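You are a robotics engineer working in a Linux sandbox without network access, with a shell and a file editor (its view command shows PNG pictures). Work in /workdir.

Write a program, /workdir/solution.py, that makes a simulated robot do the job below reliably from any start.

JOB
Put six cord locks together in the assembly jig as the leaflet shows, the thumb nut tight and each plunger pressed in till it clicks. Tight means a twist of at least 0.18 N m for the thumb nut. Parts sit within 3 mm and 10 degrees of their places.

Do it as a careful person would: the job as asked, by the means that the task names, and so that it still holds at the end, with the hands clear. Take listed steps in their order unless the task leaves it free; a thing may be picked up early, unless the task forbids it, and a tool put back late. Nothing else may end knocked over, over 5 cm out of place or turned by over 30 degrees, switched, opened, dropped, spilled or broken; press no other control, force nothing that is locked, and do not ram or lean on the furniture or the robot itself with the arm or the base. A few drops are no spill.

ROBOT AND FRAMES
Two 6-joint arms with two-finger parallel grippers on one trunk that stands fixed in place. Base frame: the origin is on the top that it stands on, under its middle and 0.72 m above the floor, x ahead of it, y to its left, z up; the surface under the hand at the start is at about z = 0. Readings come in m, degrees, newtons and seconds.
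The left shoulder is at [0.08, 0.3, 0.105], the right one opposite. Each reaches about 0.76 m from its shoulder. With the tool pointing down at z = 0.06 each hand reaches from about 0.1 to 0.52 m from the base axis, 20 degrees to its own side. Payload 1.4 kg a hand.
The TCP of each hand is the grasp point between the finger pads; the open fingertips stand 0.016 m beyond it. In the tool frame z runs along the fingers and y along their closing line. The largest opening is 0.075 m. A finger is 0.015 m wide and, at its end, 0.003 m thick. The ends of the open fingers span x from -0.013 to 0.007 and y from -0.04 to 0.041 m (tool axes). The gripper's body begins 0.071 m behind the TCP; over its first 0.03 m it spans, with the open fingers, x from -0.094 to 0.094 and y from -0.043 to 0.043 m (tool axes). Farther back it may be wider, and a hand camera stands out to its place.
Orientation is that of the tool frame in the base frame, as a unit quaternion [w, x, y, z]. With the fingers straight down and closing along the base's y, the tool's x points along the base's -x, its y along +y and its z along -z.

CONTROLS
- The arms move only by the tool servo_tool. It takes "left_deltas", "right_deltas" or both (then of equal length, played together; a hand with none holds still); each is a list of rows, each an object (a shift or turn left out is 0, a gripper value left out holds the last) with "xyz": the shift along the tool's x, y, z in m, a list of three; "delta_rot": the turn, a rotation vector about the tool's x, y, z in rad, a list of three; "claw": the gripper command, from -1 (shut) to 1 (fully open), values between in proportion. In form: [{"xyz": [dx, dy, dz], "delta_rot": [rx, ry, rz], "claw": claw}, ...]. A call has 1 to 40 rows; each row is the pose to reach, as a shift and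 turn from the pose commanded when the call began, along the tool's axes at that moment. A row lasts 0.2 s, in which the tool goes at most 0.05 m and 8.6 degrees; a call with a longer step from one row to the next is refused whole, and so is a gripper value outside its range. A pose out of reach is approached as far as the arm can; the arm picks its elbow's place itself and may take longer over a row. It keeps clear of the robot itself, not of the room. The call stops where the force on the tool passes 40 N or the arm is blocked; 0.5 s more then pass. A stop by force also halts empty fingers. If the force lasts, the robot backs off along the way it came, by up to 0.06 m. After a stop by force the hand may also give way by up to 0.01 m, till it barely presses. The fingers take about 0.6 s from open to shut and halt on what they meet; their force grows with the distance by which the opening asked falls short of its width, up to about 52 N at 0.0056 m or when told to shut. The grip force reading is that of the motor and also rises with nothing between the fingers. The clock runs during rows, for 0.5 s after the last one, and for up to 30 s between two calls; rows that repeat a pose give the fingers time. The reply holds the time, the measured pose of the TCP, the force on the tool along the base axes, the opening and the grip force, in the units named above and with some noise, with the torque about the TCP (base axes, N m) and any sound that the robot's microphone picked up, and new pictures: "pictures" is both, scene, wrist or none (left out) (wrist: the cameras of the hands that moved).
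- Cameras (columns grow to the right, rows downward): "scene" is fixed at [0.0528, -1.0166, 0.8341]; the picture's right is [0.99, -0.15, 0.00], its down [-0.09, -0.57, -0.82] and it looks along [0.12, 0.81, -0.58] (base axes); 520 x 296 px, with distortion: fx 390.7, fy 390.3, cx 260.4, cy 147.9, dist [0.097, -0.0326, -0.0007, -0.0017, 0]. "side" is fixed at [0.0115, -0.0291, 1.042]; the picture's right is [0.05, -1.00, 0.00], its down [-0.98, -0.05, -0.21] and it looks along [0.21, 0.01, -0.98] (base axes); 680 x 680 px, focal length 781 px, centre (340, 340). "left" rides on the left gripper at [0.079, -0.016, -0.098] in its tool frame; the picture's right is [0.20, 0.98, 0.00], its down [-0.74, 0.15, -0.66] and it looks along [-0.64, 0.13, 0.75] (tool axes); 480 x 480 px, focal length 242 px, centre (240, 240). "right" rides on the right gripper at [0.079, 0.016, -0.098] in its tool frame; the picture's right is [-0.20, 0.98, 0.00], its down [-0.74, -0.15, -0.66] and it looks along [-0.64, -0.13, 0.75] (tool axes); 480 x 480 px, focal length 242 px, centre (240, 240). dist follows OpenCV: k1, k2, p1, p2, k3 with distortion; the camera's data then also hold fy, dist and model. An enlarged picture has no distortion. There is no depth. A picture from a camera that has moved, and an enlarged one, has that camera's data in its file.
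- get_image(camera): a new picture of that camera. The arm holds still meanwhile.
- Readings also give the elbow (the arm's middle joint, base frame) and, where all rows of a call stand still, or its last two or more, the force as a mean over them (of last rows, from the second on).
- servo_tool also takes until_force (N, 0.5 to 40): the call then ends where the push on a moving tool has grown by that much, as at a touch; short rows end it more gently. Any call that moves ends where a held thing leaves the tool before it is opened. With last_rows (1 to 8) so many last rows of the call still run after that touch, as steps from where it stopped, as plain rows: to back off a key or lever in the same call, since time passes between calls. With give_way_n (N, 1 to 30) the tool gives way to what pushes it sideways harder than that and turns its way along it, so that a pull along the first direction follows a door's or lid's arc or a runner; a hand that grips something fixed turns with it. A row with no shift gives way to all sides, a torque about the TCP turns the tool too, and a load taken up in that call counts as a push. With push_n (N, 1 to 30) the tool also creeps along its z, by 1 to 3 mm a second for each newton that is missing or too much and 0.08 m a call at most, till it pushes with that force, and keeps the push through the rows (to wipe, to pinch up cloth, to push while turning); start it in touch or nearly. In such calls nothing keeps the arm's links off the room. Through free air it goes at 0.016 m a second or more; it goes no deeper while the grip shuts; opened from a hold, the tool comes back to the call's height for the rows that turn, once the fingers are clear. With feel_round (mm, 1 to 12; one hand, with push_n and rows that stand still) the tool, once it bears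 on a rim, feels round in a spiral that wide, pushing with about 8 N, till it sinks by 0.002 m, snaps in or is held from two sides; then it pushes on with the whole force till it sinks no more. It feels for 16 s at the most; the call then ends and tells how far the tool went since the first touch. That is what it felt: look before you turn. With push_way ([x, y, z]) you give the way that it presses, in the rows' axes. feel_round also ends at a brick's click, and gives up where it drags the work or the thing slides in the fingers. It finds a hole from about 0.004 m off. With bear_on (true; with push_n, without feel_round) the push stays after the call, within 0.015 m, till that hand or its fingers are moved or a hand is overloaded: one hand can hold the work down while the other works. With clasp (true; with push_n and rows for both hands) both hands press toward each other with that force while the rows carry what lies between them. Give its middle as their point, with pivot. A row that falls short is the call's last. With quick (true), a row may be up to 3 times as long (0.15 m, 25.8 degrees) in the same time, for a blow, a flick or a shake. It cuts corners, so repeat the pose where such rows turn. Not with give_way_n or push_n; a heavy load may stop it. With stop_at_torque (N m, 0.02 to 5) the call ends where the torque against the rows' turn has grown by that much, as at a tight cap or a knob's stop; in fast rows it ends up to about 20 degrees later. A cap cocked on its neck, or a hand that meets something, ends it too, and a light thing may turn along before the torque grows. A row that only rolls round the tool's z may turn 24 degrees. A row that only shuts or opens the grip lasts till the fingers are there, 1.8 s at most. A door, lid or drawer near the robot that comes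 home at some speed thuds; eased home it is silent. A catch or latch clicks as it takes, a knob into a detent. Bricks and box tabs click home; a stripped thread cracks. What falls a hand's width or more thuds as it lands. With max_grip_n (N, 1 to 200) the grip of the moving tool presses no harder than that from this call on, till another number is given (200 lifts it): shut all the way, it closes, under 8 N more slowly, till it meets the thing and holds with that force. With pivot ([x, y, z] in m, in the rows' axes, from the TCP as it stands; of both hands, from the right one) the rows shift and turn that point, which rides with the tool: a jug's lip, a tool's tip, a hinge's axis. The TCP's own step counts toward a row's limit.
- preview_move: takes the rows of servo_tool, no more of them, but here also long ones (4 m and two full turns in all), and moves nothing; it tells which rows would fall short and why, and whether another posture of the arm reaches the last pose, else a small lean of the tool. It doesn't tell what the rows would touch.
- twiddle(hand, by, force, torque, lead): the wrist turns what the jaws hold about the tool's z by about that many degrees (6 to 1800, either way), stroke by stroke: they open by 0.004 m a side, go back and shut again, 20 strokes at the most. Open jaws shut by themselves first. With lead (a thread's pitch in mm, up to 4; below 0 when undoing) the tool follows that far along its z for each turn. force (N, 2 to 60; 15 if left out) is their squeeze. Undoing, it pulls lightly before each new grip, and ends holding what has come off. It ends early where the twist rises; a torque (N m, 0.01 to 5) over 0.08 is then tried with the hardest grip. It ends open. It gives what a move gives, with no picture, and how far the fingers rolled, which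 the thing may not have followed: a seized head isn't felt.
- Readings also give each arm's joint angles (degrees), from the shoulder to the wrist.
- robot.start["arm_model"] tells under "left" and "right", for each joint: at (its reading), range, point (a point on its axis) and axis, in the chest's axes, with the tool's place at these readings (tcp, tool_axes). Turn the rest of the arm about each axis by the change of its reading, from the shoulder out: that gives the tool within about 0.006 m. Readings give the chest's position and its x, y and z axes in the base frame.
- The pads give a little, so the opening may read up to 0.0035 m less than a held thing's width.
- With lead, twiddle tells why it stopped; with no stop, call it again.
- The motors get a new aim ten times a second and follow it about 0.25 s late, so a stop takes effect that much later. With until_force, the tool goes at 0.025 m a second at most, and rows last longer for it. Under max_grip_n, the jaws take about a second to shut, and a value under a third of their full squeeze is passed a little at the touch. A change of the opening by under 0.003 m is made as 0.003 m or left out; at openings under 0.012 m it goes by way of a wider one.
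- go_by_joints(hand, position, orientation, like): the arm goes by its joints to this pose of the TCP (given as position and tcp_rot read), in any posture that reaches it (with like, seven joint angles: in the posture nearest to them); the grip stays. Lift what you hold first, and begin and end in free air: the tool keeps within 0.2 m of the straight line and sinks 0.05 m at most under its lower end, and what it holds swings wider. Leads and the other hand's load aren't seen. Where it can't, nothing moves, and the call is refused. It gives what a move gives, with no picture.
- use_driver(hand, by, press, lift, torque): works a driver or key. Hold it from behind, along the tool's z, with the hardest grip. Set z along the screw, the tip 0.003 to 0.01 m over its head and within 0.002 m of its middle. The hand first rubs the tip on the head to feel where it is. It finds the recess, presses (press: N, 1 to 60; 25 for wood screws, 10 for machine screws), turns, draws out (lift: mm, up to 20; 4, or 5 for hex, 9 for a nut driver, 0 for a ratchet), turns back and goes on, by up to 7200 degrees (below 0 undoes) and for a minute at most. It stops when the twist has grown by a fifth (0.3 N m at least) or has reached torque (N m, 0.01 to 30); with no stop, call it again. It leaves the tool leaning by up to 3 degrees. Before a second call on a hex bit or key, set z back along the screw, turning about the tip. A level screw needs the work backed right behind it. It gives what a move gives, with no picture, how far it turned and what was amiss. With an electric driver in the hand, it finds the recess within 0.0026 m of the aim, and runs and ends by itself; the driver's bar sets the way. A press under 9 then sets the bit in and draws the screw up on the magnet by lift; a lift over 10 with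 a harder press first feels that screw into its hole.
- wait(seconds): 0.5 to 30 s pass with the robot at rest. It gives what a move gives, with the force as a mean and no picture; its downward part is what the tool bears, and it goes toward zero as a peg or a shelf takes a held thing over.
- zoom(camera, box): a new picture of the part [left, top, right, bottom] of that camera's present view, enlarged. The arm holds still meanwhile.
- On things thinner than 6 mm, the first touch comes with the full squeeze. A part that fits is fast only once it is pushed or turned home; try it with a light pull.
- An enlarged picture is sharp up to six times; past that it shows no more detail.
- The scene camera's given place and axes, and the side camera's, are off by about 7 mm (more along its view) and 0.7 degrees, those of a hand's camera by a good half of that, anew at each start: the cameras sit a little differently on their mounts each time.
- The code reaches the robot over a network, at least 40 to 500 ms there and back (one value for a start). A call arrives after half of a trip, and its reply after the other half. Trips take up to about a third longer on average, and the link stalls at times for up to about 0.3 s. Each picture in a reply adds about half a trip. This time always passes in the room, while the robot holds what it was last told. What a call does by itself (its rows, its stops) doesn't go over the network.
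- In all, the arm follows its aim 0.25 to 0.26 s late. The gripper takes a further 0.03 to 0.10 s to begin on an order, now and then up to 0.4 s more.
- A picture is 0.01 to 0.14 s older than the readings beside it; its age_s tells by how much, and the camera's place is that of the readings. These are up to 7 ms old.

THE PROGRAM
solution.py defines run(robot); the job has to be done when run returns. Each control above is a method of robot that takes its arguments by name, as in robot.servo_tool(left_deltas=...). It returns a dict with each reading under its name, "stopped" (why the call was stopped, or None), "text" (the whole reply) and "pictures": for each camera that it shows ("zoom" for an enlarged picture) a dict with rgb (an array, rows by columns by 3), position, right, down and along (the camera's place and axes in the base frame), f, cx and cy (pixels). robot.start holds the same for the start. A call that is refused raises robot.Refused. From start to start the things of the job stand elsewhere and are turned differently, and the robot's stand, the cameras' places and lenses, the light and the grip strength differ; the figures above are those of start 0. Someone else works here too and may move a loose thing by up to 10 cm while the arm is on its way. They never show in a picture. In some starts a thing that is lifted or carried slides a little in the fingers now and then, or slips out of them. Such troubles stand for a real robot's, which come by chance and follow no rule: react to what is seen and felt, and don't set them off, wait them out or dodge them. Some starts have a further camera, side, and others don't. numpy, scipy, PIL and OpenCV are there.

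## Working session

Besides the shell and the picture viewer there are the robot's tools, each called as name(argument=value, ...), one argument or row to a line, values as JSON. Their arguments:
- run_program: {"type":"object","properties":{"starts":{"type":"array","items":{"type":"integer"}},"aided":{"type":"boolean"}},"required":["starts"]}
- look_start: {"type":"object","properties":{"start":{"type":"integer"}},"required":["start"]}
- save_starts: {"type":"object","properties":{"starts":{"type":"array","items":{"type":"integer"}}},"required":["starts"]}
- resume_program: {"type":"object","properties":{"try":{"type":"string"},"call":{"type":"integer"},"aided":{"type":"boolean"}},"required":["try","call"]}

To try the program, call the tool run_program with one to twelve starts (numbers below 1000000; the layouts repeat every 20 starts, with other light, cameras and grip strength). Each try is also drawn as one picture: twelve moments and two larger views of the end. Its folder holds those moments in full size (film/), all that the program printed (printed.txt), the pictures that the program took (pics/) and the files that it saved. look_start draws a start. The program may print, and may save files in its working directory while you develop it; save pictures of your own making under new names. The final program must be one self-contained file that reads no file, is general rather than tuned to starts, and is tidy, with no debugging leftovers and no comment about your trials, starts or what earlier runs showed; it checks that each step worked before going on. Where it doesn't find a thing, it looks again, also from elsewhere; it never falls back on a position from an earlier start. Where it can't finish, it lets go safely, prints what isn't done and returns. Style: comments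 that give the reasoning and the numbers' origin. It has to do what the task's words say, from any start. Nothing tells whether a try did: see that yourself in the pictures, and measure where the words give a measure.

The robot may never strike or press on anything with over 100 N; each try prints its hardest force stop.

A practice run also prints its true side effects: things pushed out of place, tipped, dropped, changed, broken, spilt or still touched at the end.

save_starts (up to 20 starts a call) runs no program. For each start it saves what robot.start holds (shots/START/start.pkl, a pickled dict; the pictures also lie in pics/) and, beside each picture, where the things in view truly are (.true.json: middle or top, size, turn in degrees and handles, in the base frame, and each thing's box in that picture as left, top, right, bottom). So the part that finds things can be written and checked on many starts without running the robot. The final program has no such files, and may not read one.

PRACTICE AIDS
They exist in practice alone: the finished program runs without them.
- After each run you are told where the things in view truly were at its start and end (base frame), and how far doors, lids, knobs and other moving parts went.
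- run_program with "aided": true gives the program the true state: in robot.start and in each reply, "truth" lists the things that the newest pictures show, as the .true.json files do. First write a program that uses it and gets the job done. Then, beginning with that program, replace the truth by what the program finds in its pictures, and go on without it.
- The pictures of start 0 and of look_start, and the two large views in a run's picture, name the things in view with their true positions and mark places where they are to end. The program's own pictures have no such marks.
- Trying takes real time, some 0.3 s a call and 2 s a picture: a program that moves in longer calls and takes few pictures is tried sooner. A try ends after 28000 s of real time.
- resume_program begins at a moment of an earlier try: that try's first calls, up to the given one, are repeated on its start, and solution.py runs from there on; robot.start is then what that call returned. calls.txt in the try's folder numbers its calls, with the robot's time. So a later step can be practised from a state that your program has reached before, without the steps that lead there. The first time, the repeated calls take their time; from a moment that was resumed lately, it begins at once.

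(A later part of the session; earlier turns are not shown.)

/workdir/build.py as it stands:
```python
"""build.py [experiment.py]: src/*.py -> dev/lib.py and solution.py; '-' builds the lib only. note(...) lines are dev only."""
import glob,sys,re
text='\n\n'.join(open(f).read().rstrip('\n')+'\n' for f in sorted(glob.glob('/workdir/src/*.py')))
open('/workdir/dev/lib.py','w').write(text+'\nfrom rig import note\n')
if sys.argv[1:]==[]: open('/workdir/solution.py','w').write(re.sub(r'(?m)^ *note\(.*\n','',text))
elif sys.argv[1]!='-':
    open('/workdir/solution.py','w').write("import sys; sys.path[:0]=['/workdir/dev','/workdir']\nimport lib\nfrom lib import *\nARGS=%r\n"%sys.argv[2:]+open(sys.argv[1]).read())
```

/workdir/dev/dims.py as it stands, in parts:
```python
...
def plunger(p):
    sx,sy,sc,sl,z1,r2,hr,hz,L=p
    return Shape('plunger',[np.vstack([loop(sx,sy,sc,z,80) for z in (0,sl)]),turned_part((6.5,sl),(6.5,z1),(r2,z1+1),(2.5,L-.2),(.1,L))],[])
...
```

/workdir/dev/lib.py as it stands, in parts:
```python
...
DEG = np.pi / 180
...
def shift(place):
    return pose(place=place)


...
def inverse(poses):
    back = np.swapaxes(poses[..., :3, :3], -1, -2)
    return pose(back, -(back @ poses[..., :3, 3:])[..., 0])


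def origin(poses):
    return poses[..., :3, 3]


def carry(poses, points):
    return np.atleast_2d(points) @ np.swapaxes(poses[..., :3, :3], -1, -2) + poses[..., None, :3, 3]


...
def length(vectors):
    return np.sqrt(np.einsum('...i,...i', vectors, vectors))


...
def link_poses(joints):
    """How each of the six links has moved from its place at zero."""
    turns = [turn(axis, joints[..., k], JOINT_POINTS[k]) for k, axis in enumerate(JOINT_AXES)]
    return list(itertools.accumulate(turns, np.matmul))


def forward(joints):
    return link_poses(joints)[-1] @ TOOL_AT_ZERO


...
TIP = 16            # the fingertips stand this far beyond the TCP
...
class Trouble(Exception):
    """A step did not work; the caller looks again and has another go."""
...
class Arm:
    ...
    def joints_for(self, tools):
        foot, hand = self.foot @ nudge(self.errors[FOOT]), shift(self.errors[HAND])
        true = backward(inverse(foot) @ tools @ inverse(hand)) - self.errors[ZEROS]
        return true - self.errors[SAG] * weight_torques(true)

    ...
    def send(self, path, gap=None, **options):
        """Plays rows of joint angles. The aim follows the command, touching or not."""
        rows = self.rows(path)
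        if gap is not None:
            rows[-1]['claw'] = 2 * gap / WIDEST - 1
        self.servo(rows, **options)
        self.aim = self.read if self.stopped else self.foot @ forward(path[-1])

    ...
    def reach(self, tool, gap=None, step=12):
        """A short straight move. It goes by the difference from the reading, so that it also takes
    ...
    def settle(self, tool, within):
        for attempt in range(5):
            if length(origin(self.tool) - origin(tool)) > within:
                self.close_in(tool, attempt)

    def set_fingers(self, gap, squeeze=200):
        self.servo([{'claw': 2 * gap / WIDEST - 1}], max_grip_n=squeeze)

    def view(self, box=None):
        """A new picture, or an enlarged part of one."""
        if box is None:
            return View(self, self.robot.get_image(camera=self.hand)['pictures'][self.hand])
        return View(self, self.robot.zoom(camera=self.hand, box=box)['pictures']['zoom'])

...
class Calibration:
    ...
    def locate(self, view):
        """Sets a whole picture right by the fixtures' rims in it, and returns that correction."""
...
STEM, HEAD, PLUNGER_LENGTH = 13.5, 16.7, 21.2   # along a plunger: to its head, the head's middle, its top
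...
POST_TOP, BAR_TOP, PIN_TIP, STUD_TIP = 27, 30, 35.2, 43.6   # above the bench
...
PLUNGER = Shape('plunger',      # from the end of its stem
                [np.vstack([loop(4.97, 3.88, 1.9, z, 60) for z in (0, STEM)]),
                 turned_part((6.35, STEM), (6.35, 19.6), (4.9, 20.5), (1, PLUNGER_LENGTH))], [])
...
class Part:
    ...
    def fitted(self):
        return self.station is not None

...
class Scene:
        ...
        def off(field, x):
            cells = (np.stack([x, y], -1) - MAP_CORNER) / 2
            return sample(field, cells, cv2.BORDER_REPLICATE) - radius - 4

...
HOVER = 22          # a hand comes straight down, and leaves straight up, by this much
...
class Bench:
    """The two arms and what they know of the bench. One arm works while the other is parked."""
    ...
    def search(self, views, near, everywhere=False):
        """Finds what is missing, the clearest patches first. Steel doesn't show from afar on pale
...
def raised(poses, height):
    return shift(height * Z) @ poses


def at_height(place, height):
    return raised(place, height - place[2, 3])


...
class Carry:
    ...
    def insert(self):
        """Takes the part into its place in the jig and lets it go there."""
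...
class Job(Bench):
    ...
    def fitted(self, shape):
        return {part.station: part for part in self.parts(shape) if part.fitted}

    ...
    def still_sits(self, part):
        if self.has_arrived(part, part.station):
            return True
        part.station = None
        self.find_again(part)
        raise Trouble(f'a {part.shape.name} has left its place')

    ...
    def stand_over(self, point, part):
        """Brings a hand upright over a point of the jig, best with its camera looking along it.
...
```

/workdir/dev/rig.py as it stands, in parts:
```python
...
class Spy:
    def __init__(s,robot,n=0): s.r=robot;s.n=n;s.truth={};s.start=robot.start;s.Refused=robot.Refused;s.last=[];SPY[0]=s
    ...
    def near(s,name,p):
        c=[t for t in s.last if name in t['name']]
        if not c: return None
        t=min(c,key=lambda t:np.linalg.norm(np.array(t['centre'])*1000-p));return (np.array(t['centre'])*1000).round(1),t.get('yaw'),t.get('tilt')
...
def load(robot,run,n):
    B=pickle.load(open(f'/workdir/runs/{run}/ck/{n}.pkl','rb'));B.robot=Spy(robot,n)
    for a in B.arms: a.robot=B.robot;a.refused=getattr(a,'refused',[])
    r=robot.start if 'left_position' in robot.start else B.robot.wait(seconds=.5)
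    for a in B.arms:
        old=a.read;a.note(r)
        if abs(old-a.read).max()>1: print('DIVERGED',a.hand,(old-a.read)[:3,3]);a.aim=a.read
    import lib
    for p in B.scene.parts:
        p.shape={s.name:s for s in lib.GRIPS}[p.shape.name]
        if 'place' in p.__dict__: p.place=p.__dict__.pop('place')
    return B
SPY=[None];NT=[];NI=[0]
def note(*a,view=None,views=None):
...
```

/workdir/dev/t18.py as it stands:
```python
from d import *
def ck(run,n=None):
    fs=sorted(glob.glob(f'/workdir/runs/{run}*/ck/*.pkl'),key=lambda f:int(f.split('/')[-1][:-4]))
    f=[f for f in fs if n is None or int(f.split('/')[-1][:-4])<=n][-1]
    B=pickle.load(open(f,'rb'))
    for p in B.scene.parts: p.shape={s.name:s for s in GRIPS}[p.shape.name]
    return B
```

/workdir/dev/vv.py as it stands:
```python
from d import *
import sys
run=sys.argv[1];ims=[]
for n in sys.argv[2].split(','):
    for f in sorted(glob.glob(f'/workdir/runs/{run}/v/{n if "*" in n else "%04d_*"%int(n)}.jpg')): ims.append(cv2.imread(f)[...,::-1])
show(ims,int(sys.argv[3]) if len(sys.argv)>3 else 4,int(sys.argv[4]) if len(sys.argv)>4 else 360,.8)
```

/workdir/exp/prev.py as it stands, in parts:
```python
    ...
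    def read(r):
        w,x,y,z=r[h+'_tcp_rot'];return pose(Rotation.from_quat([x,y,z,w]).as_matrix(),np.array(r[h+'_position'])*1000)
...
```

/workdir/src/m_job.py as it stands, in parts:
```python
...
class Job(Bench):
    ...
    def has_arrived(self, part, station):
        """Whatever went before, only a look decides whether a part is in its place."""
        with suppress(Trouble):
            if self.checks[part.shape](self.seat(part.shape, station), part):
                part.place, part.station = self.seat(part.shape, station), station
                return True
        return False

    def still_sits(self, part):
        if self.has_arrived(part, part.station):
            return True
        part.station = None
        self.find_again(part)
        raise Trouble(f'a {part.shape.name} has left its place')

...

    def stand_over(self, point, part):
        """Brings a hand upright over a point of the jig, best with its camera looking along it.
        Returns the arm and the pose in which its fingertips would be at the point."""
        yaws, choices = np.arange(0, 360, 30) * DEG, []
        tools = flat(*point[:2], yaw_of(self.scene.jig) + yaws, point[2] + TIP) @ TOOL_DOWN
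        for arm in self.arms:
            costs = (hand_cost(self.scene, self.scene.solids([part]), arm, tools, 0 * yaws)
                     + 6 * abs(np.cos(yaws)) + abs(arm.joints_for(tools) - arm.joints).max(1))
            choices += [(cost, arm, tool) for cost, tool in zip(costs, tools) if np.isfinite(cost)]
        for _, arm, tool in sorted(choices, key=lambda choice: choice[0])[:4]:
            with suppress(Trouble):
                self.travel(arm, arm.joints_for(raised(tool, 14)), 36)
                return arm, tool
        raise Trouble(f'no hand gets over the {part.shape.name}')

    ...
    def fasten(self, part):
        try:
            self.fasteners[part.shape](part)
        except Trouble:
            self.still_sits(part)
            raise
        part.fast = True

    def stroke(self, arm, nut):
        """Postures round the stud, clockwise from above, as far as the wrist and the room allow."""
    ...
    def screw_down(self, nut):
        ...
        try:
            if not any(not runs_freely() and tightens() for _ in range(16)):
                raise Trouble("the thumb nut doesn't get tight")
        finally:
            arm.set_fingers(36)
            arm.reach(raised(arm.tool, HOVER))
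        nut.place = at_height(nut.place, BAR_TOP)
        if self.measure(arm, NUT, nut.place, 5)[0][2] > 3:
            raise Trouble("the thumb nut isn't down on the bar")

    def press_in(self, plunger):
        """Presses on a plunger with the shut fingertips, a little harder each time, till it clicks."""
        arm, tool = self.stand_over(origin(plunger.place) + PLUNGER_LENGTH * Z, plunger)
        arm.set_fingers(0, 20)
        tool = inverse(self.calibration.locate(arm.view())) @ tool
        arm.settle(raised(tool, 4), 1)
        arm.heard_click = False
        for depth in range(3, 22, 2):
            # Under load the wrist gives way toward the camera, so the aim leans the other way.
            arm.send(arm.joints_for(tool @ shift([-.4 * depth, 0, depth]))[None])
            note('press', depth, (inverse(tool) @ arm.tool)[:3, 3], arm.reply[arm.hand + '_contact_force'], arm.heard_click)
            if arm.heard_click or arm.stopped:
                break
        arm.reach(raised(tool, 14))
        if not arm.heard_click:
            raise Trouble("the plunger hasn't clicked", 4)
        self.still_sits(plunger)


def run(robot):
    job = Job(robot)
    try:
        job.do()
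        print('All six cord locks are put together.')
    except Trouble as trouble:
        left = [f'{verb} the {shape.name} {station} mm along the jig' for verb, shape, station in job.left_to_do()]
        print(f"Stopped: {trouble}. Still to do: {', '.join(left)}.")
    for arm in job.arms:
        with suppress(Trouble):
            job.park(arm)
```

resume_program(
  try="036_start212",
  call=1242,
  aided=true,
)

```text
start 212: the program ran to its end; ended at 1660 s after 36 calls; force stops 0; side effects: none; picture: runs/038_start212/film.png
truly, at the start (base frame, m): keeper bar middle [0.39, 0.098, 0.006], turned -90.0 degrees; cord lock ball middle [0.465, 0.237, 0.01], turned 68.0 degrees; cord lock ball middle [0.311, 0.264, 0.01], turned -1.0 degrees; small spring middle [0.14, -0.01, 0.005], turned -97.0 degrees; cord lock ball middle [0.071, 0.117, 0.01], turned 143.0 degrees; small spring middle [0.256, 0.066, 0.005], turned -168.0 degrees; cord lock ball middle [0.208, 0.163, 0.01], turned -3.0 degrees; cord lock ball middle [0.042, -0.121, 0.01], turned 46.0 degrees; small spring middle [0.153, -0.054, 0.005], turned 127.0 degrees; cord lock ball middle [0.263, 0.119, 0.01], turned 94.0 degrees; small spring middle [0.402, -0.095, 0.005], turned -71.0 degrees; thumb nut middle [0.431, -0.266, 0.008], turned -55.0 degrees; loose plunger middle [0.193, -0.26, 0.006], turned -87.0 degrees; loose plunger middle [0.26, -0.004, 0.006], turned 113.0 degrees; loose plunger middle [0.44, 0.042, 0.006], turned -5.0 degrees; loose plunger middle [0.253, -0.052, 0.006], turned -93.0 degrees
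truly, at the end (base frame, m): keeper bar middle [0.22, -0.027, 0.024], turned -90.0 degrees; cord lock ball middle [0.22, -0.1, 0.019], turned -90.0 degrees; cord lock ball middle [0.22, -0.069, 0.019], turned -90.0 degrees; cord lock ball middle [0.22, 0.014, 0.019], turned 90.0 degrees; cord lock ball middle [0.22, 0.046, 0.019], turned -89.0 degrees; small spring middle [0.22, -0.134, 0.016], turned -24.0 degrees; cord lock ball middle [0.22, -0.132, 0.019], turned 90.0 degrees; cord lock ball middle [0.22, 0.078, 0.019], turned 90.0 degrees; thumb nut middle [0.22, -0.028, 0.038], turned -66.0 degrees; loose plunger middle [0.22, 0.078, 0.032], turned -90.0 degrees; loose plunger middle [0.22, 0.046, 0.032], turned -89.0 degrees; loose plunger middle [0.44, 0.042, 0.006], turned -5.0 degrees; loose plunger middle [0.22, -0.1, 0.032], turned -90.0 degrees; loose plunger middle [0.331, -0.029, 0.006], turned 125.0 degrees; loose plunger middle [0.22, 0.014, 0.032], turned -90.0 degrees; plunger board middle [0.325, -0.158, 0.004], turned -90.0 degrees
0.6957654732328635 [186.64 195.79  -7.52]
cart (array([ 220., -102.,   33.]), -86.0, 6)
-0.6 -0.1 0.1|10 (array([ 220., -102.,   33.]), -86.0, 5)
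0.4 -1.6 0.6|12 (array([ 220., -102.,   32.]), -88.0, 7)
0.3 -3.7 1.9|14 (array([ 222., -102.,   32.]), -89.0, 10)
0.5 -4.7 2.0|19 (array([ 222., -102.,   32.]), -89.0, 12)
keep (array([ 219., -100.,   33.]), -89.0, 1)
2.0 0.3 0.0|7 (array([ 219., -101.,   33.]), -89.0, 4)
3.3 0.8 0.9|12 (array([ 219., -102.,   32.]), -89.0, 5)
4.0 0.0 1.9|15* (array([ 220., -102.,   31.]), -89.0, 5)
4.3 -0.3 2.0|19 (array([ 220., -102.,   31.]), -89.0, 5)
4.9 0.4 3.0|21 (array([ 220., -102.,   31.]), -89.0, 6)
(array([ 220., -100.,   32.]), -90.0, 0)
```

View /workdir/v/a.png

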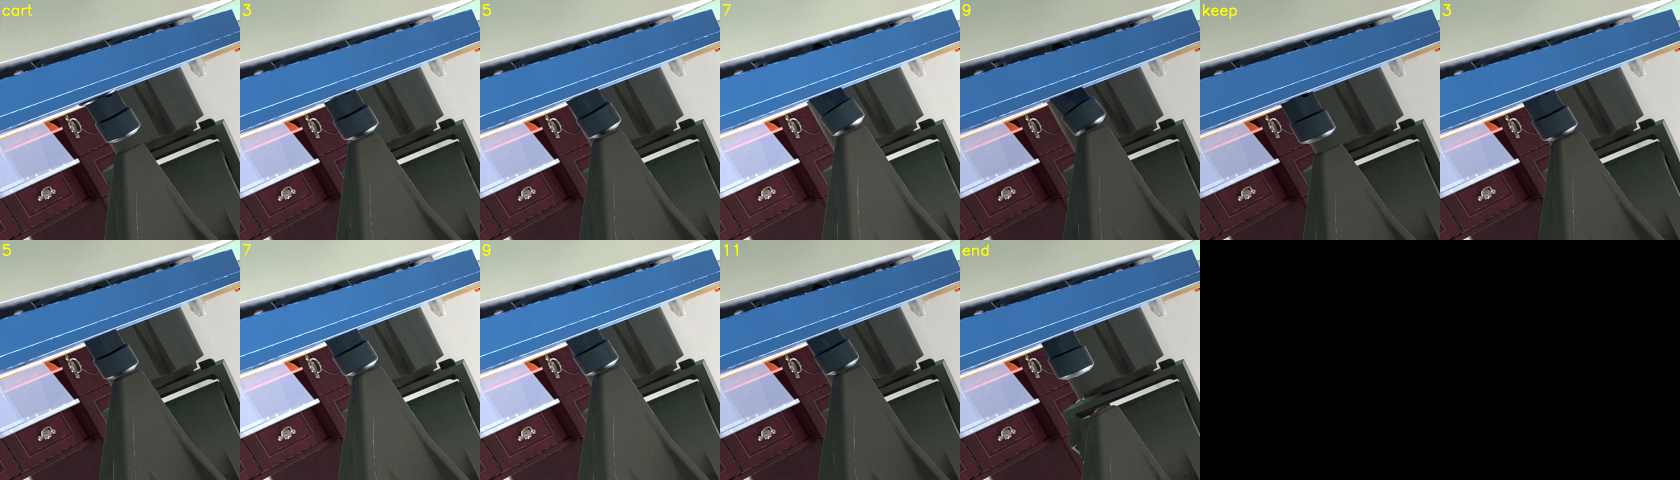

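```bash
cd /workdir/dev && cat > t30.py <<'EOF'
from t18 import *
rows=pickle.load(open('press.pkl','rb'))
tau=[];dq=[];lev=[];F=[]
for r in rows:
    if r[3]<7 or r[9]: continue
    q=r[5];L=link_poses(q);p=origin(forward(q))
    tau.append([ (L[k][:3,:3]@JOINT_AXES[k])@(np.cross(p-carry(L[k],JOINT_POINTS[k])[0],r[7])/1000+r[8]) for k in range(6)]);dq.append((r[5]-r[4])/DEG)
    lev.append([ (L[k][:3,:3]@JOINT_AXES[k])@(np.cross(p-carry(L[k],JOINT_POINTS[k])[0],Z)/1000) for k in range(6)]);F.append(r[7][2])
tau,dq,lev,F=map(np.array,(tau,dq,lev,F))
for k in range(1,5):
    s=np.sign(lev[:,k]);a,b=tau[:,k]*s,dq[:,k]*s
    print(k,'ratio %.2f'%(b.mean()/a.mean()),'fit',np.polyfit(a,b,1).round(2),'inv',(1/np.polyfit(b,a,1)[0]).round(2),'tau %.2f Flev %.2f'%(a.mean(),(abs(lev[:,k])*F).mean()),'corr %.2f'%np.corrcoef(a,b)[0,1])
EOF
python3 t30.py; sed -n 79,100p ../src/b_*.py
```

```text
1 ratio 0.17 fit [ 0.18 -0.02] inv 0.34 tau 3.84 Flev 3.84 corr 0.72
2 ratio 0.12 fit [0.01 0.28] inv 5.06 tau 2.67 Flev 2.74 corr 0.05
3 ratio 2.64 fit [0.2  1.17] inv 4.02 tau 0.48 Flev 0.42 corr 0.22
4 ratio 2.57 fit [2.05 0.16] inv 4.6 tau 0.30 Flev 0.36 corr 0.67
# pitch joints, the wrist's side swing and the roll. The limits lie 2 degrees inside the ranges,
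# but the shoulder leans back only half way: nothing looks behind the robot.
SIDE = {'left': 1, 'right': -1}
JOINT_AXES = np.array([Z, Y, Y, Y, X, Z])
JOINT_POINTS = np.array([[0, 0, 0], [20, 0, 105], [20, 0, 369],
                         [265, 0, 429], [265, 0, 355], [265, 0, 355.]])
TOOL_DOWN = pose(np.diag([-1., 1, -1]))
TOOL_AT_ZERO = shift([221, 0, 188.75]) @ TOOL_DOWN
LOWEST = np.array([-148, -44, -88, -178, -88, -118]) * DEG
HIGHEST = np.array([148, 118, 85, -2, 88, 118]) * DEG


def link_poses(joints):
    """How each of the six links has moved from its place at zero."""
    turns = [turn(axis, joints[..., k], JOINT_POINTS[k]) for k, axis in enumerate(JOINT_AXES)]
    return list(itertools.accumulate(turns, np.matmul))


def forward(joints):
    return link_poses(joints)[-1] @ TOOL_AT_ZERO
```

```bash
cd /workdir && python3 - <<'EOF'
import sys;sys.path.insert(0,'dev');from ed import sub,cut
sub('d_','''class Arm:
''','''def give_under_push(joints):
    """How far each joint gives way for each newton that pushes the fingertips up. They lie 44 mm
    off the soft wrist's axis, so a plain push down would swing them aside."""
    steps = np.eye(6) * 1e-3
    return GIVE * carry(forward(joints + steps) - forward(joints), TIP * Z)[:, 0, 2]


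class Arm:
''')
sub('d_','''YAW_PLAY =''','''GIVE = np.array([.15, .15, .15, 2.6, 2.6, 2.6]) * DEG   # per N m, from the readings while pressing
YAW_PLAY =''')
EOF
cat > exp/p1.py <<'EOF'
from rig import *
def run(robot):
    B=load(robot,'036_start212',1242)
    for P in sorted(B.fitted(PLUNGER).values(),key=lambda p:p.fast)[:2]:
        arm,tool0=B.stand_over(origin(P.place)+PLUNGER_LENGTH*Z,P)
        arm.set_fingers(0,20)
        tool0=inverse(B.calibration.locate(arm.view()))@tool0
        def trial(name,g,gain=0,dx=0):
            tool=tool0@shift([dx,0,0]);lib.GIVE[3:]=g*DEG
            arm.reach(raised(tool,8));arm.settle(raised(tool,4),.6);arm.heard_click=False
            bias=np.zeros(3);out=[]
            for F in range(0,25,4):
                aim=arm.joints_for(shift(bias)@raised(tool,-3));aim-=F*give_under_push(aim)
                arm.send(aim[None]);off=carry(arm.tool-tool,TIP*Z)[0]
                bias-=gain*off*[1,1,0]
                out.append('%.1f %.1f %.1f|%.0f%s'%(*off,arm.force,'*'*arm.heard_click));arm.heard_click=False
                if length(off[:2])>4: break
            print(name,'  '.join(out))
            with suppress(Trouble): arm.reach(raised(tool,14))
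            arm.lag[:]=0
        for g in (2.6,1.8,1.2,3.4): trial('g%.1f'%g,g)
        trial('gain',2,1);trial('gain',2,1);trial('dx',2,1,-2)
EOF
python3 build.py exp/p1.py
```

```text
(no output)
```

resume_program(
  try="036_start212",
  call=1242,
)

```text
start 212: the program ran to its end; ended at 1788 s after 173 calls; force stops 0; side effects: none; picture: runs/039_start212/film.png
truly, at the start (base frame, m): keeper bar middle [0.39, 0.098, 0.006], turned -90.0 degrees; cord lock ball middle [0.465, 0.237, 0.01], turned 68.0 degrees; cord lock ball middle [0.311, 0.264, 0.01], turned -1.0 degrees; small spring middle [0.14, -0.01, 0.005], turned -97.0 degrees; cord lock ball middle [0.071, 0.117, 0.01], turned 143.0 degrees; small spring middle [0.256, 0.066, 0.005], turned -168.0 degrees; cord lock ball middle [0.208, 0.163, 0.01], turned -3.0 degrees; cord lock ball middle [0.042, -0.121, 0.01], turned 46.0 degrees; small spring middle [0.153, -0.054, 0.005], turned 127.0 degrees; cord lock ball middle [0.263, 0.119, 0.01], turned 94.0 degrees; small spring middle [0.402, -0.095, 0.005], turned -71.0 degrees; thumb nut middle [0.431, -0.266, 0.008], turned -55.0 degrees; loose plunger middle [0.193, -0.26, 0.006], turned -87.0 degrees; loose plunger middle [0.26, -0.004, 0.006], turned 113.0 degrees; loose plunger middle [0.44, 0.042, 0.006], turned -5.0 degrees; loose plunger middle [0.253, -0.052, 0.006], turned -93.0 degrees
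truly, at the end (base frame, m): keeper bar middle [0.22, -0.027, 0.024], turned -90.0 degrees; cord lock ball middle [0.22, -0.1, 0.019], turned -90.0 degrees; cord lock ball middle [0.22, -0.069, 0.019], turned -90.0 degrees; cord lock ball middle [0.22, 0.014, 0.019], turned 90.0 degrees; cord lock ball middle [0.22, 0.046, 0.019], turned -89.0 degrees; cord lock ball middle [0.22, -0.132, 0.019], turned 90.0 degrees; small spring middle [0.22, -0.068, 0.016], turned 78.0 degrees; cord lock ball middle [0.22, 0.078, 0.019], turned 89.0 degrees; thumb nut middle [0.22, -0.028, 0.038], turned -66.0 degrees; loose plunger middle [0.22, 0.078, 0.032], turned -91.0 degrees; loose plunger middle [0.22, 0.046, 0.032], turned -89.0 degrees; loose plunger middle [0.44, 0.042, 0.006], turned -5.0 degrees; loose plunger middle [0.22, -0.1, 0.032], turned -90.0 degrees; loose plunger middle [0.331, -0.029, 0.006], turned 125.0 degrees; loose plunger middle [0.22, 0.014, 0.032], turned -90.0 degrees; ball board middle [0.31, 0.107, 0.005], turned -90.0 degrees
g2.6 -0.4 -0.0 0.1|10  0.1 -1.1 -0.6|12  0.5 -0.9 -0.8|14  0.6 -0.2 -1.2|16  2.8 -0.2 -2.1|18  3.4 -0.7 -2.3|21  3.2 -0.3 -2.5|23
g1.8 -0.6 -1.6 -0.2|9  -0.8 -2.2 -0.5|10  -0.9 -1.7 -0.7|13  -0.9 -1.8 -1.1|16  -0.2 -2.7 -1.2|14  -0.3 -2.2 -2.2|19*  -0.3 -2.4 -2.4|22
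g1.2 -0.5 -1.9 -1.5|9  -0.5 -2.4 -1.4|12  -0.7 -2.2 -1.5|10  -0.8 -2.4 -1.7|13  -0.9 -3.0 -2.3|20  -0.8 -2.9 -2.4|20  -1.4 -3.1 -2.6|22
g3.4 -0.3 -1.1 -0.9|4  -0.1 -1.5 -1.2|7  -0.2 -1.7 -1.7|12  -0.4 -1.6 -2.0|15  -0.8 -0.9 -2.2|17  -0.7 -1.4 -2.3|21  -1.2 -0.9 -2.6|23
gain -0.3 -2.5 -1.3|6  -0.4 -1.2 -1.6|9  -1.0 -0.5 -1.8|12  -0.5 -0.8 -2.0|14  -0.7 -0.9 -2.3|21  -0.3 -1.1 -2.3|22  -0.5 -0.9 -2.6|24
gain 0.1 -2.0 -1.1|8  -0.4 -0.6 -1.6|9  -0.5 -0.4 -1.9|12  -0.1 -0.8 -1.9|13  -0.6 -0.6 -2.1|15  -0.9 -1.0 -2.4|18  -0.2 -1.6 -2.5|23
dx -0.3 -0.5 -0.7|5  -0.5 -0.1 -1.0|4  -0.9 -0.8 -1.4|10  0.5 -1.3 -1.6|10  -0.5 0.1 -1.9|15  -0.1 -0.3 -2.1|16  -0.6 -1.0 -2.3|21
g2.6 -0.0 -0.2 -2.9|4  0.7 -0.9 -3.5|6  0.6 -0.7 -3.9|7  0.6 0.6 -3.7|10  0.2 0.7 -4.2|14  0.2 0.7 -4.4|17  -0.3 0.6 -5.0|21
g1.8 -0.1 0.9 -2.0|1  -0.2 0.6 -2.9|2  0.5 1.1 -3.1|5  0.7 1.2 -3.4|7  -0.6 1.5 -3.9|10  0.1 1.8 -4.1|12  -0.2 1.5 -4.3|14
g1.2 -0.3 0.7 -2.6|4  -0.1 0.9 -3.0|5  -0.2 0.8 -3.5|7  -0.7 2.0 -3.6|9  -0.2 2.6 -4.1|12  -0.9 2.2 -4.3|16  -0.9 2.7 -4.6|19
g3.4 0.1 -0.1 -2.1|1  -0.1 -0.5 -3.3|4  -0.0 0.1 -3.5|8  -0.5 -0.5 -4.0|8  -0.3 0.5 -4.2|15  -0.4 -0.5 -4.6|18  -0.6 0.5 -4.9|21
gain 0.2 0.2 -1.9|2  0.2 -0.3 -3.1|2  0.4 -0.2 -3.5|5  -0.0 -0.2 -3.6|8  -0.2 0.6 -4.1|14  -0.5 0.7 -4.3|16  0.3 1.2 -4.6|18
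gain 0.4 0.4 -1.8|2  0.4 0.1 -3.1|3  -0.3 -0.5 -3.0|4  -0.3 -0.3 -3.3|7  -0.2 0.3 -3.9|10  -0.1 0.6 -4.1|11  0.1 1.6 -4.1|15
dx 0.3 -0.3 -2.9|0  -0.2 -0.3 -3.3|4  0.1 0.4 -3.4|7  -0.2 0.1 -3.7|8  -0.3 0.8 -3.9|13  -0.8 0.3 -4.3|16  0.8 1.0 -4.8|19
```

```bash
cd /workdir && python3 - <<'EOF'
import sys;sys.path.insert(0,'dev');from ed import sub,cut
sub('d_',"2.6, 2.6, 2.6]","2.8, 2.8, 2.8]")
s=open('src/m_job.py').read()
a=s.index("    def press_in(");b=s.index("def run(robot)")
s=s[:a]+'''    def press_in(self, plunger):
        """Presses on a plunger with the shut fingertips, a little harder each time, till it clicks.
        It lets off if the plunger leans away, before its ball can roll over."""
        arm, tool = self.stand_over(origin(plunger.place) + PLUNGER_LENGTH * Z, plunger)
        arm.set_fingers(0, 20)
        tool = inverse(self.calibration.locate(arm.view())) @ tool
        arm.settle(raised(tool, 5), 1)
        arm.heard_click, aim = False, raised(tool, -3)
        for force in range(0, 37, 3):
            joints = arm.joints_for(aim)
            arm.send((joints - force * give_under_push(joints))[None])
            drift = carry(arm.tool - tool, TIP * Z)[0] * [1, 1, 0]
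            note('press', force, carry(arm.tool - tool, TIP * Z)[0], arm.force, arm.heard_click)
            if arm.heard_click or arm.stopped or length(drift) > 3.5:
                break
            aim = shift(-drift) @ aim
        arm.send(arm.joints_for(np.array([tool, raised(tool, 14)])))
        plunger.fast = arm.heard_click
        if not plunger.fast:
            raise Trouble("the plunger hasn't clicked", 2)

    def stand_up(self, plunger):
        """A ball that has rolled in its pocket comes upright when its plunger is pinched both ways."""
        for yaws in ([90, 270], [0, 180]):
            arm, tool = self.stand_over(origin(at_height(plunger.place, PIN_TIP)), plunger, yaws)
            arm.reach(tool)
            arm.set_fingers(0, 45)
            note('pinch', arm.gap, origin(arm.tool) - origin(tool))
            arm.set_fingers(36)
            arm.reach(raised(tool, HOVER))


'''+s[b:]
open('src/m_job.py','w').write(s)
sub('m_',"def stand_over(self, point, part):","def stand_over(self, point, part, yaws=range(0, 360, 30)):")
sub('m_',"yaws, choices = np.arange(0, 360, 30) * DEG, []","yaws, choices = np.array(yaws) * DEG, []")
sub('m_','''        try:
            self.fasteners[part.shape](part)
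        except Trouble:
            self.still_sits(part)
            raise
        part.fast = True
''','''        try:
            self.fasteners[part.shape](part)
        finally:
            self.still_sits(part)
''')
sub('m_','''            raise Trouble("the thumb nut isn't down on the bar")
''','''            raise Trouble("the thumb nut isn't down on the bar")
        nut.fast = True
''')
EOF
cat > exp/p1.py <<'EOF'
from rig import *
def run(robot):
    B=load(robot,'036_start212',1242)
    P=[p for p in B.fitted(PLUNGER).values() if not p.fast][0]
    for k in range(4):
        with suppress(Trouble): B.press_in(P)
        print('press',P.fast)
        if P.fast: break
    for way in (X,-X,Y):
        arm,tool=B.stand_over(origin(P.place)+PLUNGER_LENGTH*Z,P);arm.set_fingers(0,20);arm.reach(raised(tool,4))
        for d in range(0,40,4):
            j=arm.joints_for(shift(d*way)@raised(tool,-4));arm.send((j-20*give_under_push(j))[None])
            if (origin(arm.tool)-origin(tool))@way>11: break
        arm.send(arm.joints_for(np.array([raised(arm.tool,6),raised(arm.tool,20)])));arm.aim=arm.read
        print(d,B.has_arrived(P,P.station),B.robot.near('plunger',P.middle),B.robot.near('ball',P.middle))
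        B.stand_up(P)
        print(' up',B.has_arrived(P,P.station),B.robot.near('plunger',P.middle),B.robot.near('ball',P.middle))
EOF
python3 build.py exp/p1.py
```

```text
(no output)
```

resume_program(
  try="036_start212",
  call=1242,
  aided=true,
)

```text
start 212: the program crashed; ended at 1660 s after 29 calls; force stops 0; side effects: none; picture: runs/040_start212/film.png
truly, at the start (base frame, m): keeper bar middle [0.39, 0.098, 0.006], turned -90.0 degrees; cord lock ball middle [0.465, 0.237, 0.01], turned 68.0 degrees; cord lock ball middle [0.311, 0.264, 0.01], turned -1.0 degrees; small spring middle [0.14, -0.01, 0.005], turned -97.0 degrees; cord lock ball middle [0.071, 0.117, 0.01], turned 143.0 degrees; small spring middle [0.256, 0.066, 0.005], turned -168.0 degrees; cord lock ball middle [0.208, 0.163, 0.01], turned -3.0 degrees; cord lock ball middle [0.042, -0.121, 0.01], turned 46.0 degrees; small spring middle [0.153, -0.054, 0.005], turned 127.0 degrees; cord lock ball middle [0.263, 0.119, 0.01], turned 94.0 degrees; small spring middle [0.402, -0.095, 0.005], turned -71.0 degrees; thumb nut middle [0.431, -0.266, 0.008], turned -55.0 degrees; loose plunger middle [0.193, -0.26, 0.006], turned -87.0 degrees; loose plunger middle [0.26, -0.004, 0.006], turned 113.0 degrees; loose plunger middle [0.44, 0.042, 0.006], turned -5.0 degrees; loose plunger middle [0.253, -0.052, 0.006], turned -93.0 degrees
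truly, at the end (base frame, m): keeper bar middle [0.22, -0.027, 0.024], turned -90.0 degrees; cord lock ball middle [0.22, -0.1, 0.019], turned -98.0 degrees; cord lock ball middle [0.22, -0.069, 0.019], turned -90.0 degrees; cord lock ball middle [0.22, 0.014, 0.019], turned 90.0 degrees; cord lock ball middle [0.22, 0.046, 0.019], turned -89.0 degrees; small spring middle [0.22, -0.134, 0.016], turned -24.0 degrees; cord lock ball middle [0.22, -0.132, 0.019], turned 90.0 degrees; small spring middle [0.22, -0.068, 0.016], turned 78.0 degrees; cord lock ball middle [0.22, 0.078, 0.019], turned 90.0 degrees; thumb nut middle [0.22, -0.028, 0.038], turned -66.0 degrees; loose plunger middle [0.22, 0.078, 0.032], turned -90.0 degrees; loose plunger middle [0.22, 0.046, 0.032], turned -89.0 degrees; loose plunger middle [0.44, 0.042, 0.006], turned -5.0 degrees; loose plunger middle [0.22, -0.1, 0.032], turned -98.0 degrees; loose plunger middle [0.331, -0.029, 0.006], turned 125.0 degrees; loose plunger middle [0.22, 0.014, 0.032], turned -90.0 degrees
press True
Traceback (most recent call last):
  File "solution.py", line 19, in run
    print(d,B.has_arrived(P,P.station),B.robot.near('plunger',P.middle),B.robot.near('ball',P.middle))
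            ~~~~~~~~~~~~~^^^^^^^^^^^^^
  File "/workdir/dev/lib.py", line 2084, in has_arrived
    if self.checks[part.shape](self.seat(part.shape, station), part):
       ~~~~~~~~~~~^^^^^^^^^^^^
KeyError: <lib.Shape object at 0x7fb9e8a79f90>
```

```bash
cd /workdir && ./lg 040_start212 0 9999 lag | tr '\n' ';'; cd dev;  python3 vv.py 040_start212 '*head' 6 200
```

```text
1249 press 0 [0.11 -0.23 0.14] 7.10 False;1250 press 3 [-0.07 -0.16 -0.27] 10.40 False;1251 press 6 [0.57 -0.1 -0.39] 10.60 False;1252 press 9 [1.17 -0.32 -0.89] 13.90 False;1253 press 12 [1.12 0.67 -1.46] 14.80 False;1254 press 15 [1.92 0.27 -1.96] 18.80 False;1255 press 18 [1.48 0.29 -2.26] 20.30 False;1256 press 21 [0.61 0.56 -3.08] 21.40 True;Traceback (most recent call last):
  File "/workdir/dev/vv.py", line 6, in <module>
    show(ims,int(sys.argv[3]) if len(sys.argv)>3 else 4,int(sys.argv[4]) if len(sys.argv)>4 else 360,.8)
    ~~~~^^^^^^^^^^^^^^^^^^^^^^^^^^^^^^^^^^^^^^^^^^^^^^^^^^^^^^^^^^^^^^^^^^^^^^^^^^^^^^^^^^^^^^^^^^^^^^^^
  File "/workdir/dev/d.py", line 7, in show
    def show(ims,cols=4,size=400,gamma=.8,out='a'): mont([np.ascontiguousarray(i[...,::-1]) if i.ndim==3 else cv2.cvtColor(np.clip(i,0,255).astype(np.uint8),8) for i in ims],f'/workdir/v/{out}.png',cols,size,gamma)
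                                                    ~~~~^^^^^^^^^^^^^^^^^^^^^^^^^^^^^^^^^^^^^^^^^^^^^^^^^^^^^^^^^^^^^^^^^^^^^^^^^^^^^^^^^^^^^^^^^^^^^^^^^^^^^^^^^^^^^^^^^^^^^^^^^^^^^^^^^^^^^^^^^^^^^^^^^^^^^^^^^^^^^^
  File "/workdir/mont.py", line 13, in mont
    cv2.imwrite(out,np.vstack([np.hstack(ims[i:i+cols]) for i in range(0,len(ims),cols)]))
                    ~~~~~~~~~^^^^^^^^^^^^^^^^^^^^^^^^^^^^^^^^^^^^^^^^^^^^^^^^^^^^^^^^^^^^
    return _nx.concatenate(arrs, 0, dtype=dtype, casting=casting)
           ~~~~~~~~~~~~~~~^^^^^^^^^^^^^^^^^^^^^^^^^^^^^^^^^^^^^^^
ValueError: need at least one array to concatenate
```

View /workdir/v/a.png

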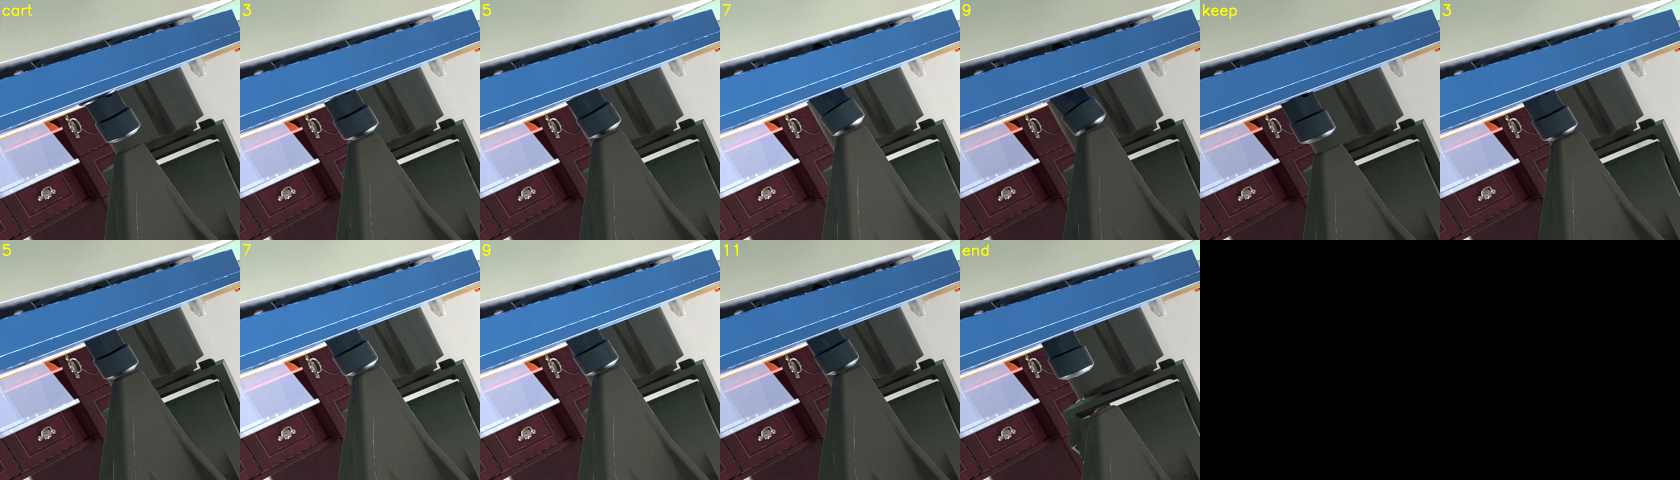

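```bash
cd /workdir && python3 - <<'EOF'
s=open('dev/rig.py').read()
s=s.replace("    return B\n","    J=lib.Job.__new__(lib.Job);lib.Bench.__init__,I=(lambda s,r:None),lib.Bench.__init__;luck=B.luck;lib.Job.__init__(B,None);B.luck=luck;lib.Bench.__init__=I\n    return B\n")
open('dev/rig.py','w').write(s)
EOF
cat > exp/p1.py <<'EOF'
from rig import *
def run(robot):
    B=load(robot,'036_start212',1242)
    P=[p for p in B.fitted(PLUNGER).values() if not p.fast][0]
    B.press_in(P)
    for way,yaws in ((X,[0,180]),(-X,[0,180]),(Y,[90,270])):
        arm,tool=B.stand_over(origin(at_height(P.place,36)),P,yaws);arm.reach(tool);arm.set_fingers(0,25)
        for d in range(0,60,4):
            arm.send(arm.joints_for(shift(d*way)@raised(tool,-min(d/6,2)))[None])
            if (origin(arm.tool)-origin(tool))@way>10: break
        arm.aim=shift(-(origin(arm.tool)-origin(tool)-d*way))@arm.read;arm.send(arm.joints[None]);arm.set_fingers(30);arm.send(arm.joints_for(np.array([raised(arm.tool,6),raised(arm.tool,25)])));arm.aim=arm.read
        print(d,B.has_arrived(P,P.station),B.robot.near('plunger',P.middle)[1:],B.robot.near('ball',P.middle))
        B.stand_up(P)
        print(' up',B.has_arrived(P,P.station),B.robot.near('plunger',P.middle)[1:],B.robot.near('ball',P.middle))
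EOF
python3 build.py exp/p1.py
```

```text
(no output)
```

resume_program(
  try="036_start212",
  call=1242,
  aided=true,
)

```text
start 212: the program ran to its end; ended at 1760 s after 107 calls; force stops 0; side effects: none; picture: runs/041_start212/film.png
truly, at the start (base frame, m): keeper bar middle [0.39, 0.098, 0.006], turned -90.0 degrees; cord lock ball middle [0.465, 0.237, 0.01], turned 68.0 degrees; cord lock ball middle [0.311, 0.264, 0.01], turned -1.0 degrees; small spring middle [0.14, -0.01, 0.005], turned -97.0 degrees; cord lock ball middle [0.071, 0.117, 0.01], turned 143.0 degrees; small spring middle [0.256, 0.066, 0.005], turned -168.0 degrees; cord lock ball middle [0.208, 0.163, 0.01], turned -3.0 degrees; cord lock ball middle [0.042, -0.121, 0.01], turned 46.0 degrees; small spring middle [0.153, -0.054, 0.005], turned 127.0 degrees; cord lock ball middle [0.263, 0.119, 0.01], turned 94.0 degrees; small spring middle [0.402, -0.095, 0.005], turned -71.0 degrees; thumb nut middle [0.431, -0.266, 0.008], turned -55.0 degrees; loose plunger middle [0.193, -0.26, 0.006], turned -87.0 degrees; loose plunger middle [0.26, -0.004, 0.006], turned 113.0 degrees; loose plunger middle [0.44, 0.042, 0.006], turned -5.0 degrees; loose plunger middle [0.253, -0.052, 0.006], turned -93.0 degrees
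truly, at the end (base frame, m): keeper bar middle [0.22, -0.027, 0.024], turned -90.0 degrees; cord lock ball middle [0.22, -0.1, 0.019], turned -82.0 degrees; cord lock ball middle [0.22, -0.069, 0.019], turned -90.0 degrees; cord lock ball middle [0.22, 0.014, 0.019], turned 90.0 degrees; cord lock ball middle [0.22, 0.046, 0.019], turned -89.0 degrees; small spring middle [0.22, -0.134, 0.016], turned -24.0 degrees; cord lock ball middle [0.22, -0.132, 0.019], turned 90.0 degrees; small spring middle [0.22, -0.068, 0.016], turned 78.0 degrees; cord lock ball middle [0.22, 0.078, 0.019], turned 90.0 degrees; thumb nut middle [0.22, -0.028, 0.038], turned -66.0 degrees; loose plunger middle [0.22, 0.078, 0.032], turned -90.0 degrees; loose plunger middle [0.22, 0.046, 0.032], turned -89.0 degrees; loose plunger middle [0.44, 0.042, 0.006], turned -5.0 degrees; loose plunger middle [0.22, -0.1, 0.032], turned -82.0 degrees; loose plunger middle [0.331, -0.029, 0.006], turned 125.0 degrees; loose plunger middle [0.22, 0.014, 0.032], turned -90.0 degrees
36 True (-89.0, 0) (array([ 220., -100.,   19.]), -89.0, 0)
 up True (-89.0, 6) (array([ 220., -100.,   20.]), -89.0, 6)
32 True (-84.0, 0) (array([ 220., -101.,   19.]), -84.0, 0)
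 up True (-84.0, 3) (array([ 220., -100.,   19.]), -84.0, 3)
36 False (-82.0, 11) (array([ 220., -101.,   20.]), -82.0, 11)
 up True (-82.0, 0) (array([ 220., -100.,   19.]), -82.0, 0)
```

```bash
cd /workdir && ./lg 041_start212 0 9999 "lag\|press" | tr '\n' ';'; cd dev;  python3 vv.py 041_start212 '*head' 6 200 2>&1 | tail -1
```

```text
1273 head 22.75 0.60;1276 pinch 11.20 [0.01 -0.65 0.58];1281 pinch 11.20 [0.03 -0.35 0.46];1286 head 20.50 0.58;1304 head 22.00 0.62;1307 pinch 11.20 [-0.29 -0.96 -0.42];1312 pinch 11.60 [-0.68 -0.13 0.61];1317 head 21.75 0.62;1336 head 26.50 0.25;1339 pinch 11.20 [-0.1 0.36 -0.46];1344 pinch 11.20 [-0.57 0.34 0.07];1349 head 23.00 0.64;
```

```bash
cd /workdir && python3 - <<'EOF'
import sys;sys.path.insert(0,'dev');from ed import sub,cut
sub('m_','''        """A ball that has rolled in its pocket comes upright when its plunger is pinched both ways."""
''','''        """A ball that has rolled in its pocket comes upright when its plunger is pinched both ways.
        Tells whether the fingers felt the plunger's head."""
''')
sub('m_','''            note('pinch', arm.gap, origin(arm.tool) - origin(tool))
            arm.set_fingers(36)
            arm.reach(raised(tool, HOVER))
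''','''            note('pinch', arm.gap, origin(arm.tool) - origin(tool))
            felt = 10 < arm.gap < 13
            arm.set_fingers(36)
            arm.reach(raised(tool, HOVER))
        return felt
''')
sub('m_','''        if self.has_arrived(part, part.station):
            return True
        part.station = None
''','''        with suppress(Trouble):
            if self.has_arrived(part, part.station) or part.shape is PLUNGER and self.stand_up(part):
                return True
        part.station = None
''')
EOF
python3 - <<'EOF'
import glob,re
for f in sorted(glob.glob('/workdir/runs/03[456]*/log.txt')):
    on=False;out=[]
    for l in open(f):
        l=re.sub(r' +',' ',l.strip()).replace('[ ','[');t=l.split()
        if len(t)<2: continue
        if t[1]=='move':
            on='thumb' in l and 'True' in l
            if on: out.append(f[23:26]+' '+t[0]+(' L' if 'left' in l else ' R'));line=''
        elif on and t[1]=='line': line=re.search(r'\[.*?\]',l)[0]
        elif on and t[1]=='hold': out[-1]+=' '+line+' H'+t[3]+re.search(r'\[.*?\]',l)[0]
        elif on and t[1]=='at': out[-1]+=' '+' '.join(t[1:])
        elif on and t[1] in('TROUBLE','measure'): out[-1]+=' '+t[1][:2];on=False
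    print('\n'.join(re.sub(r'(\.\d)\d',r'\1',o) for o in out))
EOF
```

```text
201 335 R  H0.8[-0.4 -0.2 -0.0] [-0.1 0.3 -0.3] H0.8[0.1 0.0 0.0] at [0.0 0.2 -1.0] 3.2 me
202 303 L  H0.8[-0.3 0.4 -0.0] [-0.2 -0.0 0.5] H0.7[0.1 -0.0 0.0] at [0.3 -0.7 -2.0] 0.5 me
204 484 L  H0.7[-0.3 0.2 -0.0] [0.3 -0.2 0.2] H0.8[0.1 -0.0 0.0] at [0.3 0.4 -1.0] 1.3 me
205 447 L  H0.8[-0.4 0.3 -0.0] [-0.1 -0.0 -1.0] H0.8[0.0 -0.0 0. ] at [0.3 -0.1 0.8] 0.1 me
206 329 L  H0.8[-0.1 0.2 -0.0] [0.2 -0.1 -0.2] H0.8[0.2 0.0 0.0] at [0.2 -0.2 -1.3] -2.0 me
207 333 L  H0.8[-0.8 0.1 -0.0] [-0.2 0.2 -0.6] H0.8[0.3 -0.0 0.0] at [0.4 -0.2 -0.9] -0.1 me
208 364 R  H0.7[-0.5 -0.3 -0.0] [0.2 -0.0 -0.4] H0.6[-0. 0.0 0. ] at [-0.5 -0.7 3.7] 11.1 me
208 396 R  H0.6[-0.3 -0.3 -0.0] [0.5 0.0 0.5] H0.6[0.0 0. 0. ] at [-0.3 -1.0 4.3] 12.3 me
208 440 R  H0.5[-1.0 -0.5 -0.0] [0.4 0.0 -1.1] H0.5[0.0 0.0 0. ] at [-1.6 -0.1 3.5] 9.5 me
208 473 L  H0.8[0.0 0.2 0. ] [1.2 0.4 0.7] H0.7[0.0 0.0 0. ] at [-0.2 -0.2 -1.0] -0.8 me
209 327 L  H0.4[3.1 -0.3 0.2] [-0.5 -0.0 0.2] H0.3[-3.1 0.3 -0.2] at [0.0 -6.2 3.5] 17.9 me
209 358 L  H0.6[-0.5 0.0 -0.0] [0.2 0.5 0.1] H0.8[0.3 -0.0 0.0] at [0.1 1.3 -0.3] 6.4 me
210 322 L  H0.7[-0.5 0.3 -0.0] [-0.6 -0.0 -0.2] H0.6[0.0 0.0 0.0] at [0.0 -0.6 -0.6] 1.3 me
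211 399 R  H0.7[0.2 -0.1 0.0] [-0.0 -0.3 -1.0] H0.7[-0.0 -0.0 -0. ] at [0.2 0.1 0.7] 3.1 me
212 317 R  H0.8[-1.4 -1.2 -0.1] [0.2 -0.0 -0.6] H0.7[-0.5 -0.0 -0.0] at [0.5 2.2 4.4] 15.5 me
212 347 R  H0.6[0.3 -0.9 0.0] [-0.3 0.2 -0.8] H0.7[0.1 0.0 0.0] at [0.5 -0.7 0.3 ] 2.8 me
213 385 R  H0.7[-0.9 -0.1 -0.0] [0.3 -0.4 0.2] H0.7[0.0 -0.0 0. ] at [-0.0 -0. 5.2] 12.1 me
213 426 R  H0.6[0.2 0.0 0.0] [0.0 -0.1 -0.8] H0.7[-0.0 -0.0 -0. ] at [0.6 -0.1 1.2] 2.4 me
214 382 R  H0.8[-0.1 -0.1 -0.0] [0.0 0.1 -0.0] H0.8[0.2 0.0 0.0] at [0.0 0.0 -0.9] 1.2 me
215 378 R  H0.7[-0.3 -0.1 -0.0] [0.3 -0.2 -1.6 ] H0.7[0.1 0.0 0.0] at [-0.1 -0.2 -0.1] 4.3 me
216 416 R  H0.8[0.1 -0.2 0. ] [-0.4 0.4 -0.8] H0.8[0.1 -0. 0.0] at [0.6 -0.3 -0.1] -0.4 me
217 396 R  H0.7[0.8 -0.1 0.0] [0.0 0.1 -0.6] H0.7[0.0 -0.0 0. ] at [0.0 0.8 -1.2] 0.3 me
218 400 R  H0.7[-0.4 -0.2 -0.0] [-1.3 0.2 0.0] H0.7[0.0 -0.0 0. ] at [-1.2 -1.7 4.2] 10.6 me
218 449 R  H0.7[0.4 -0.1 0.0] [0.1 -0.1 -0.5] H0.8[-0.0 -0.0 -0. ] at [-0.0 0.3 -1.0] 3.3 me
219 351 R  H0.6[0.0 -0.3 0. ] [0.3 -0.3 -0.5] H0.7[0.1 0. 0.0] at [-0.0 1.2 -1.1] 2.7 me
```

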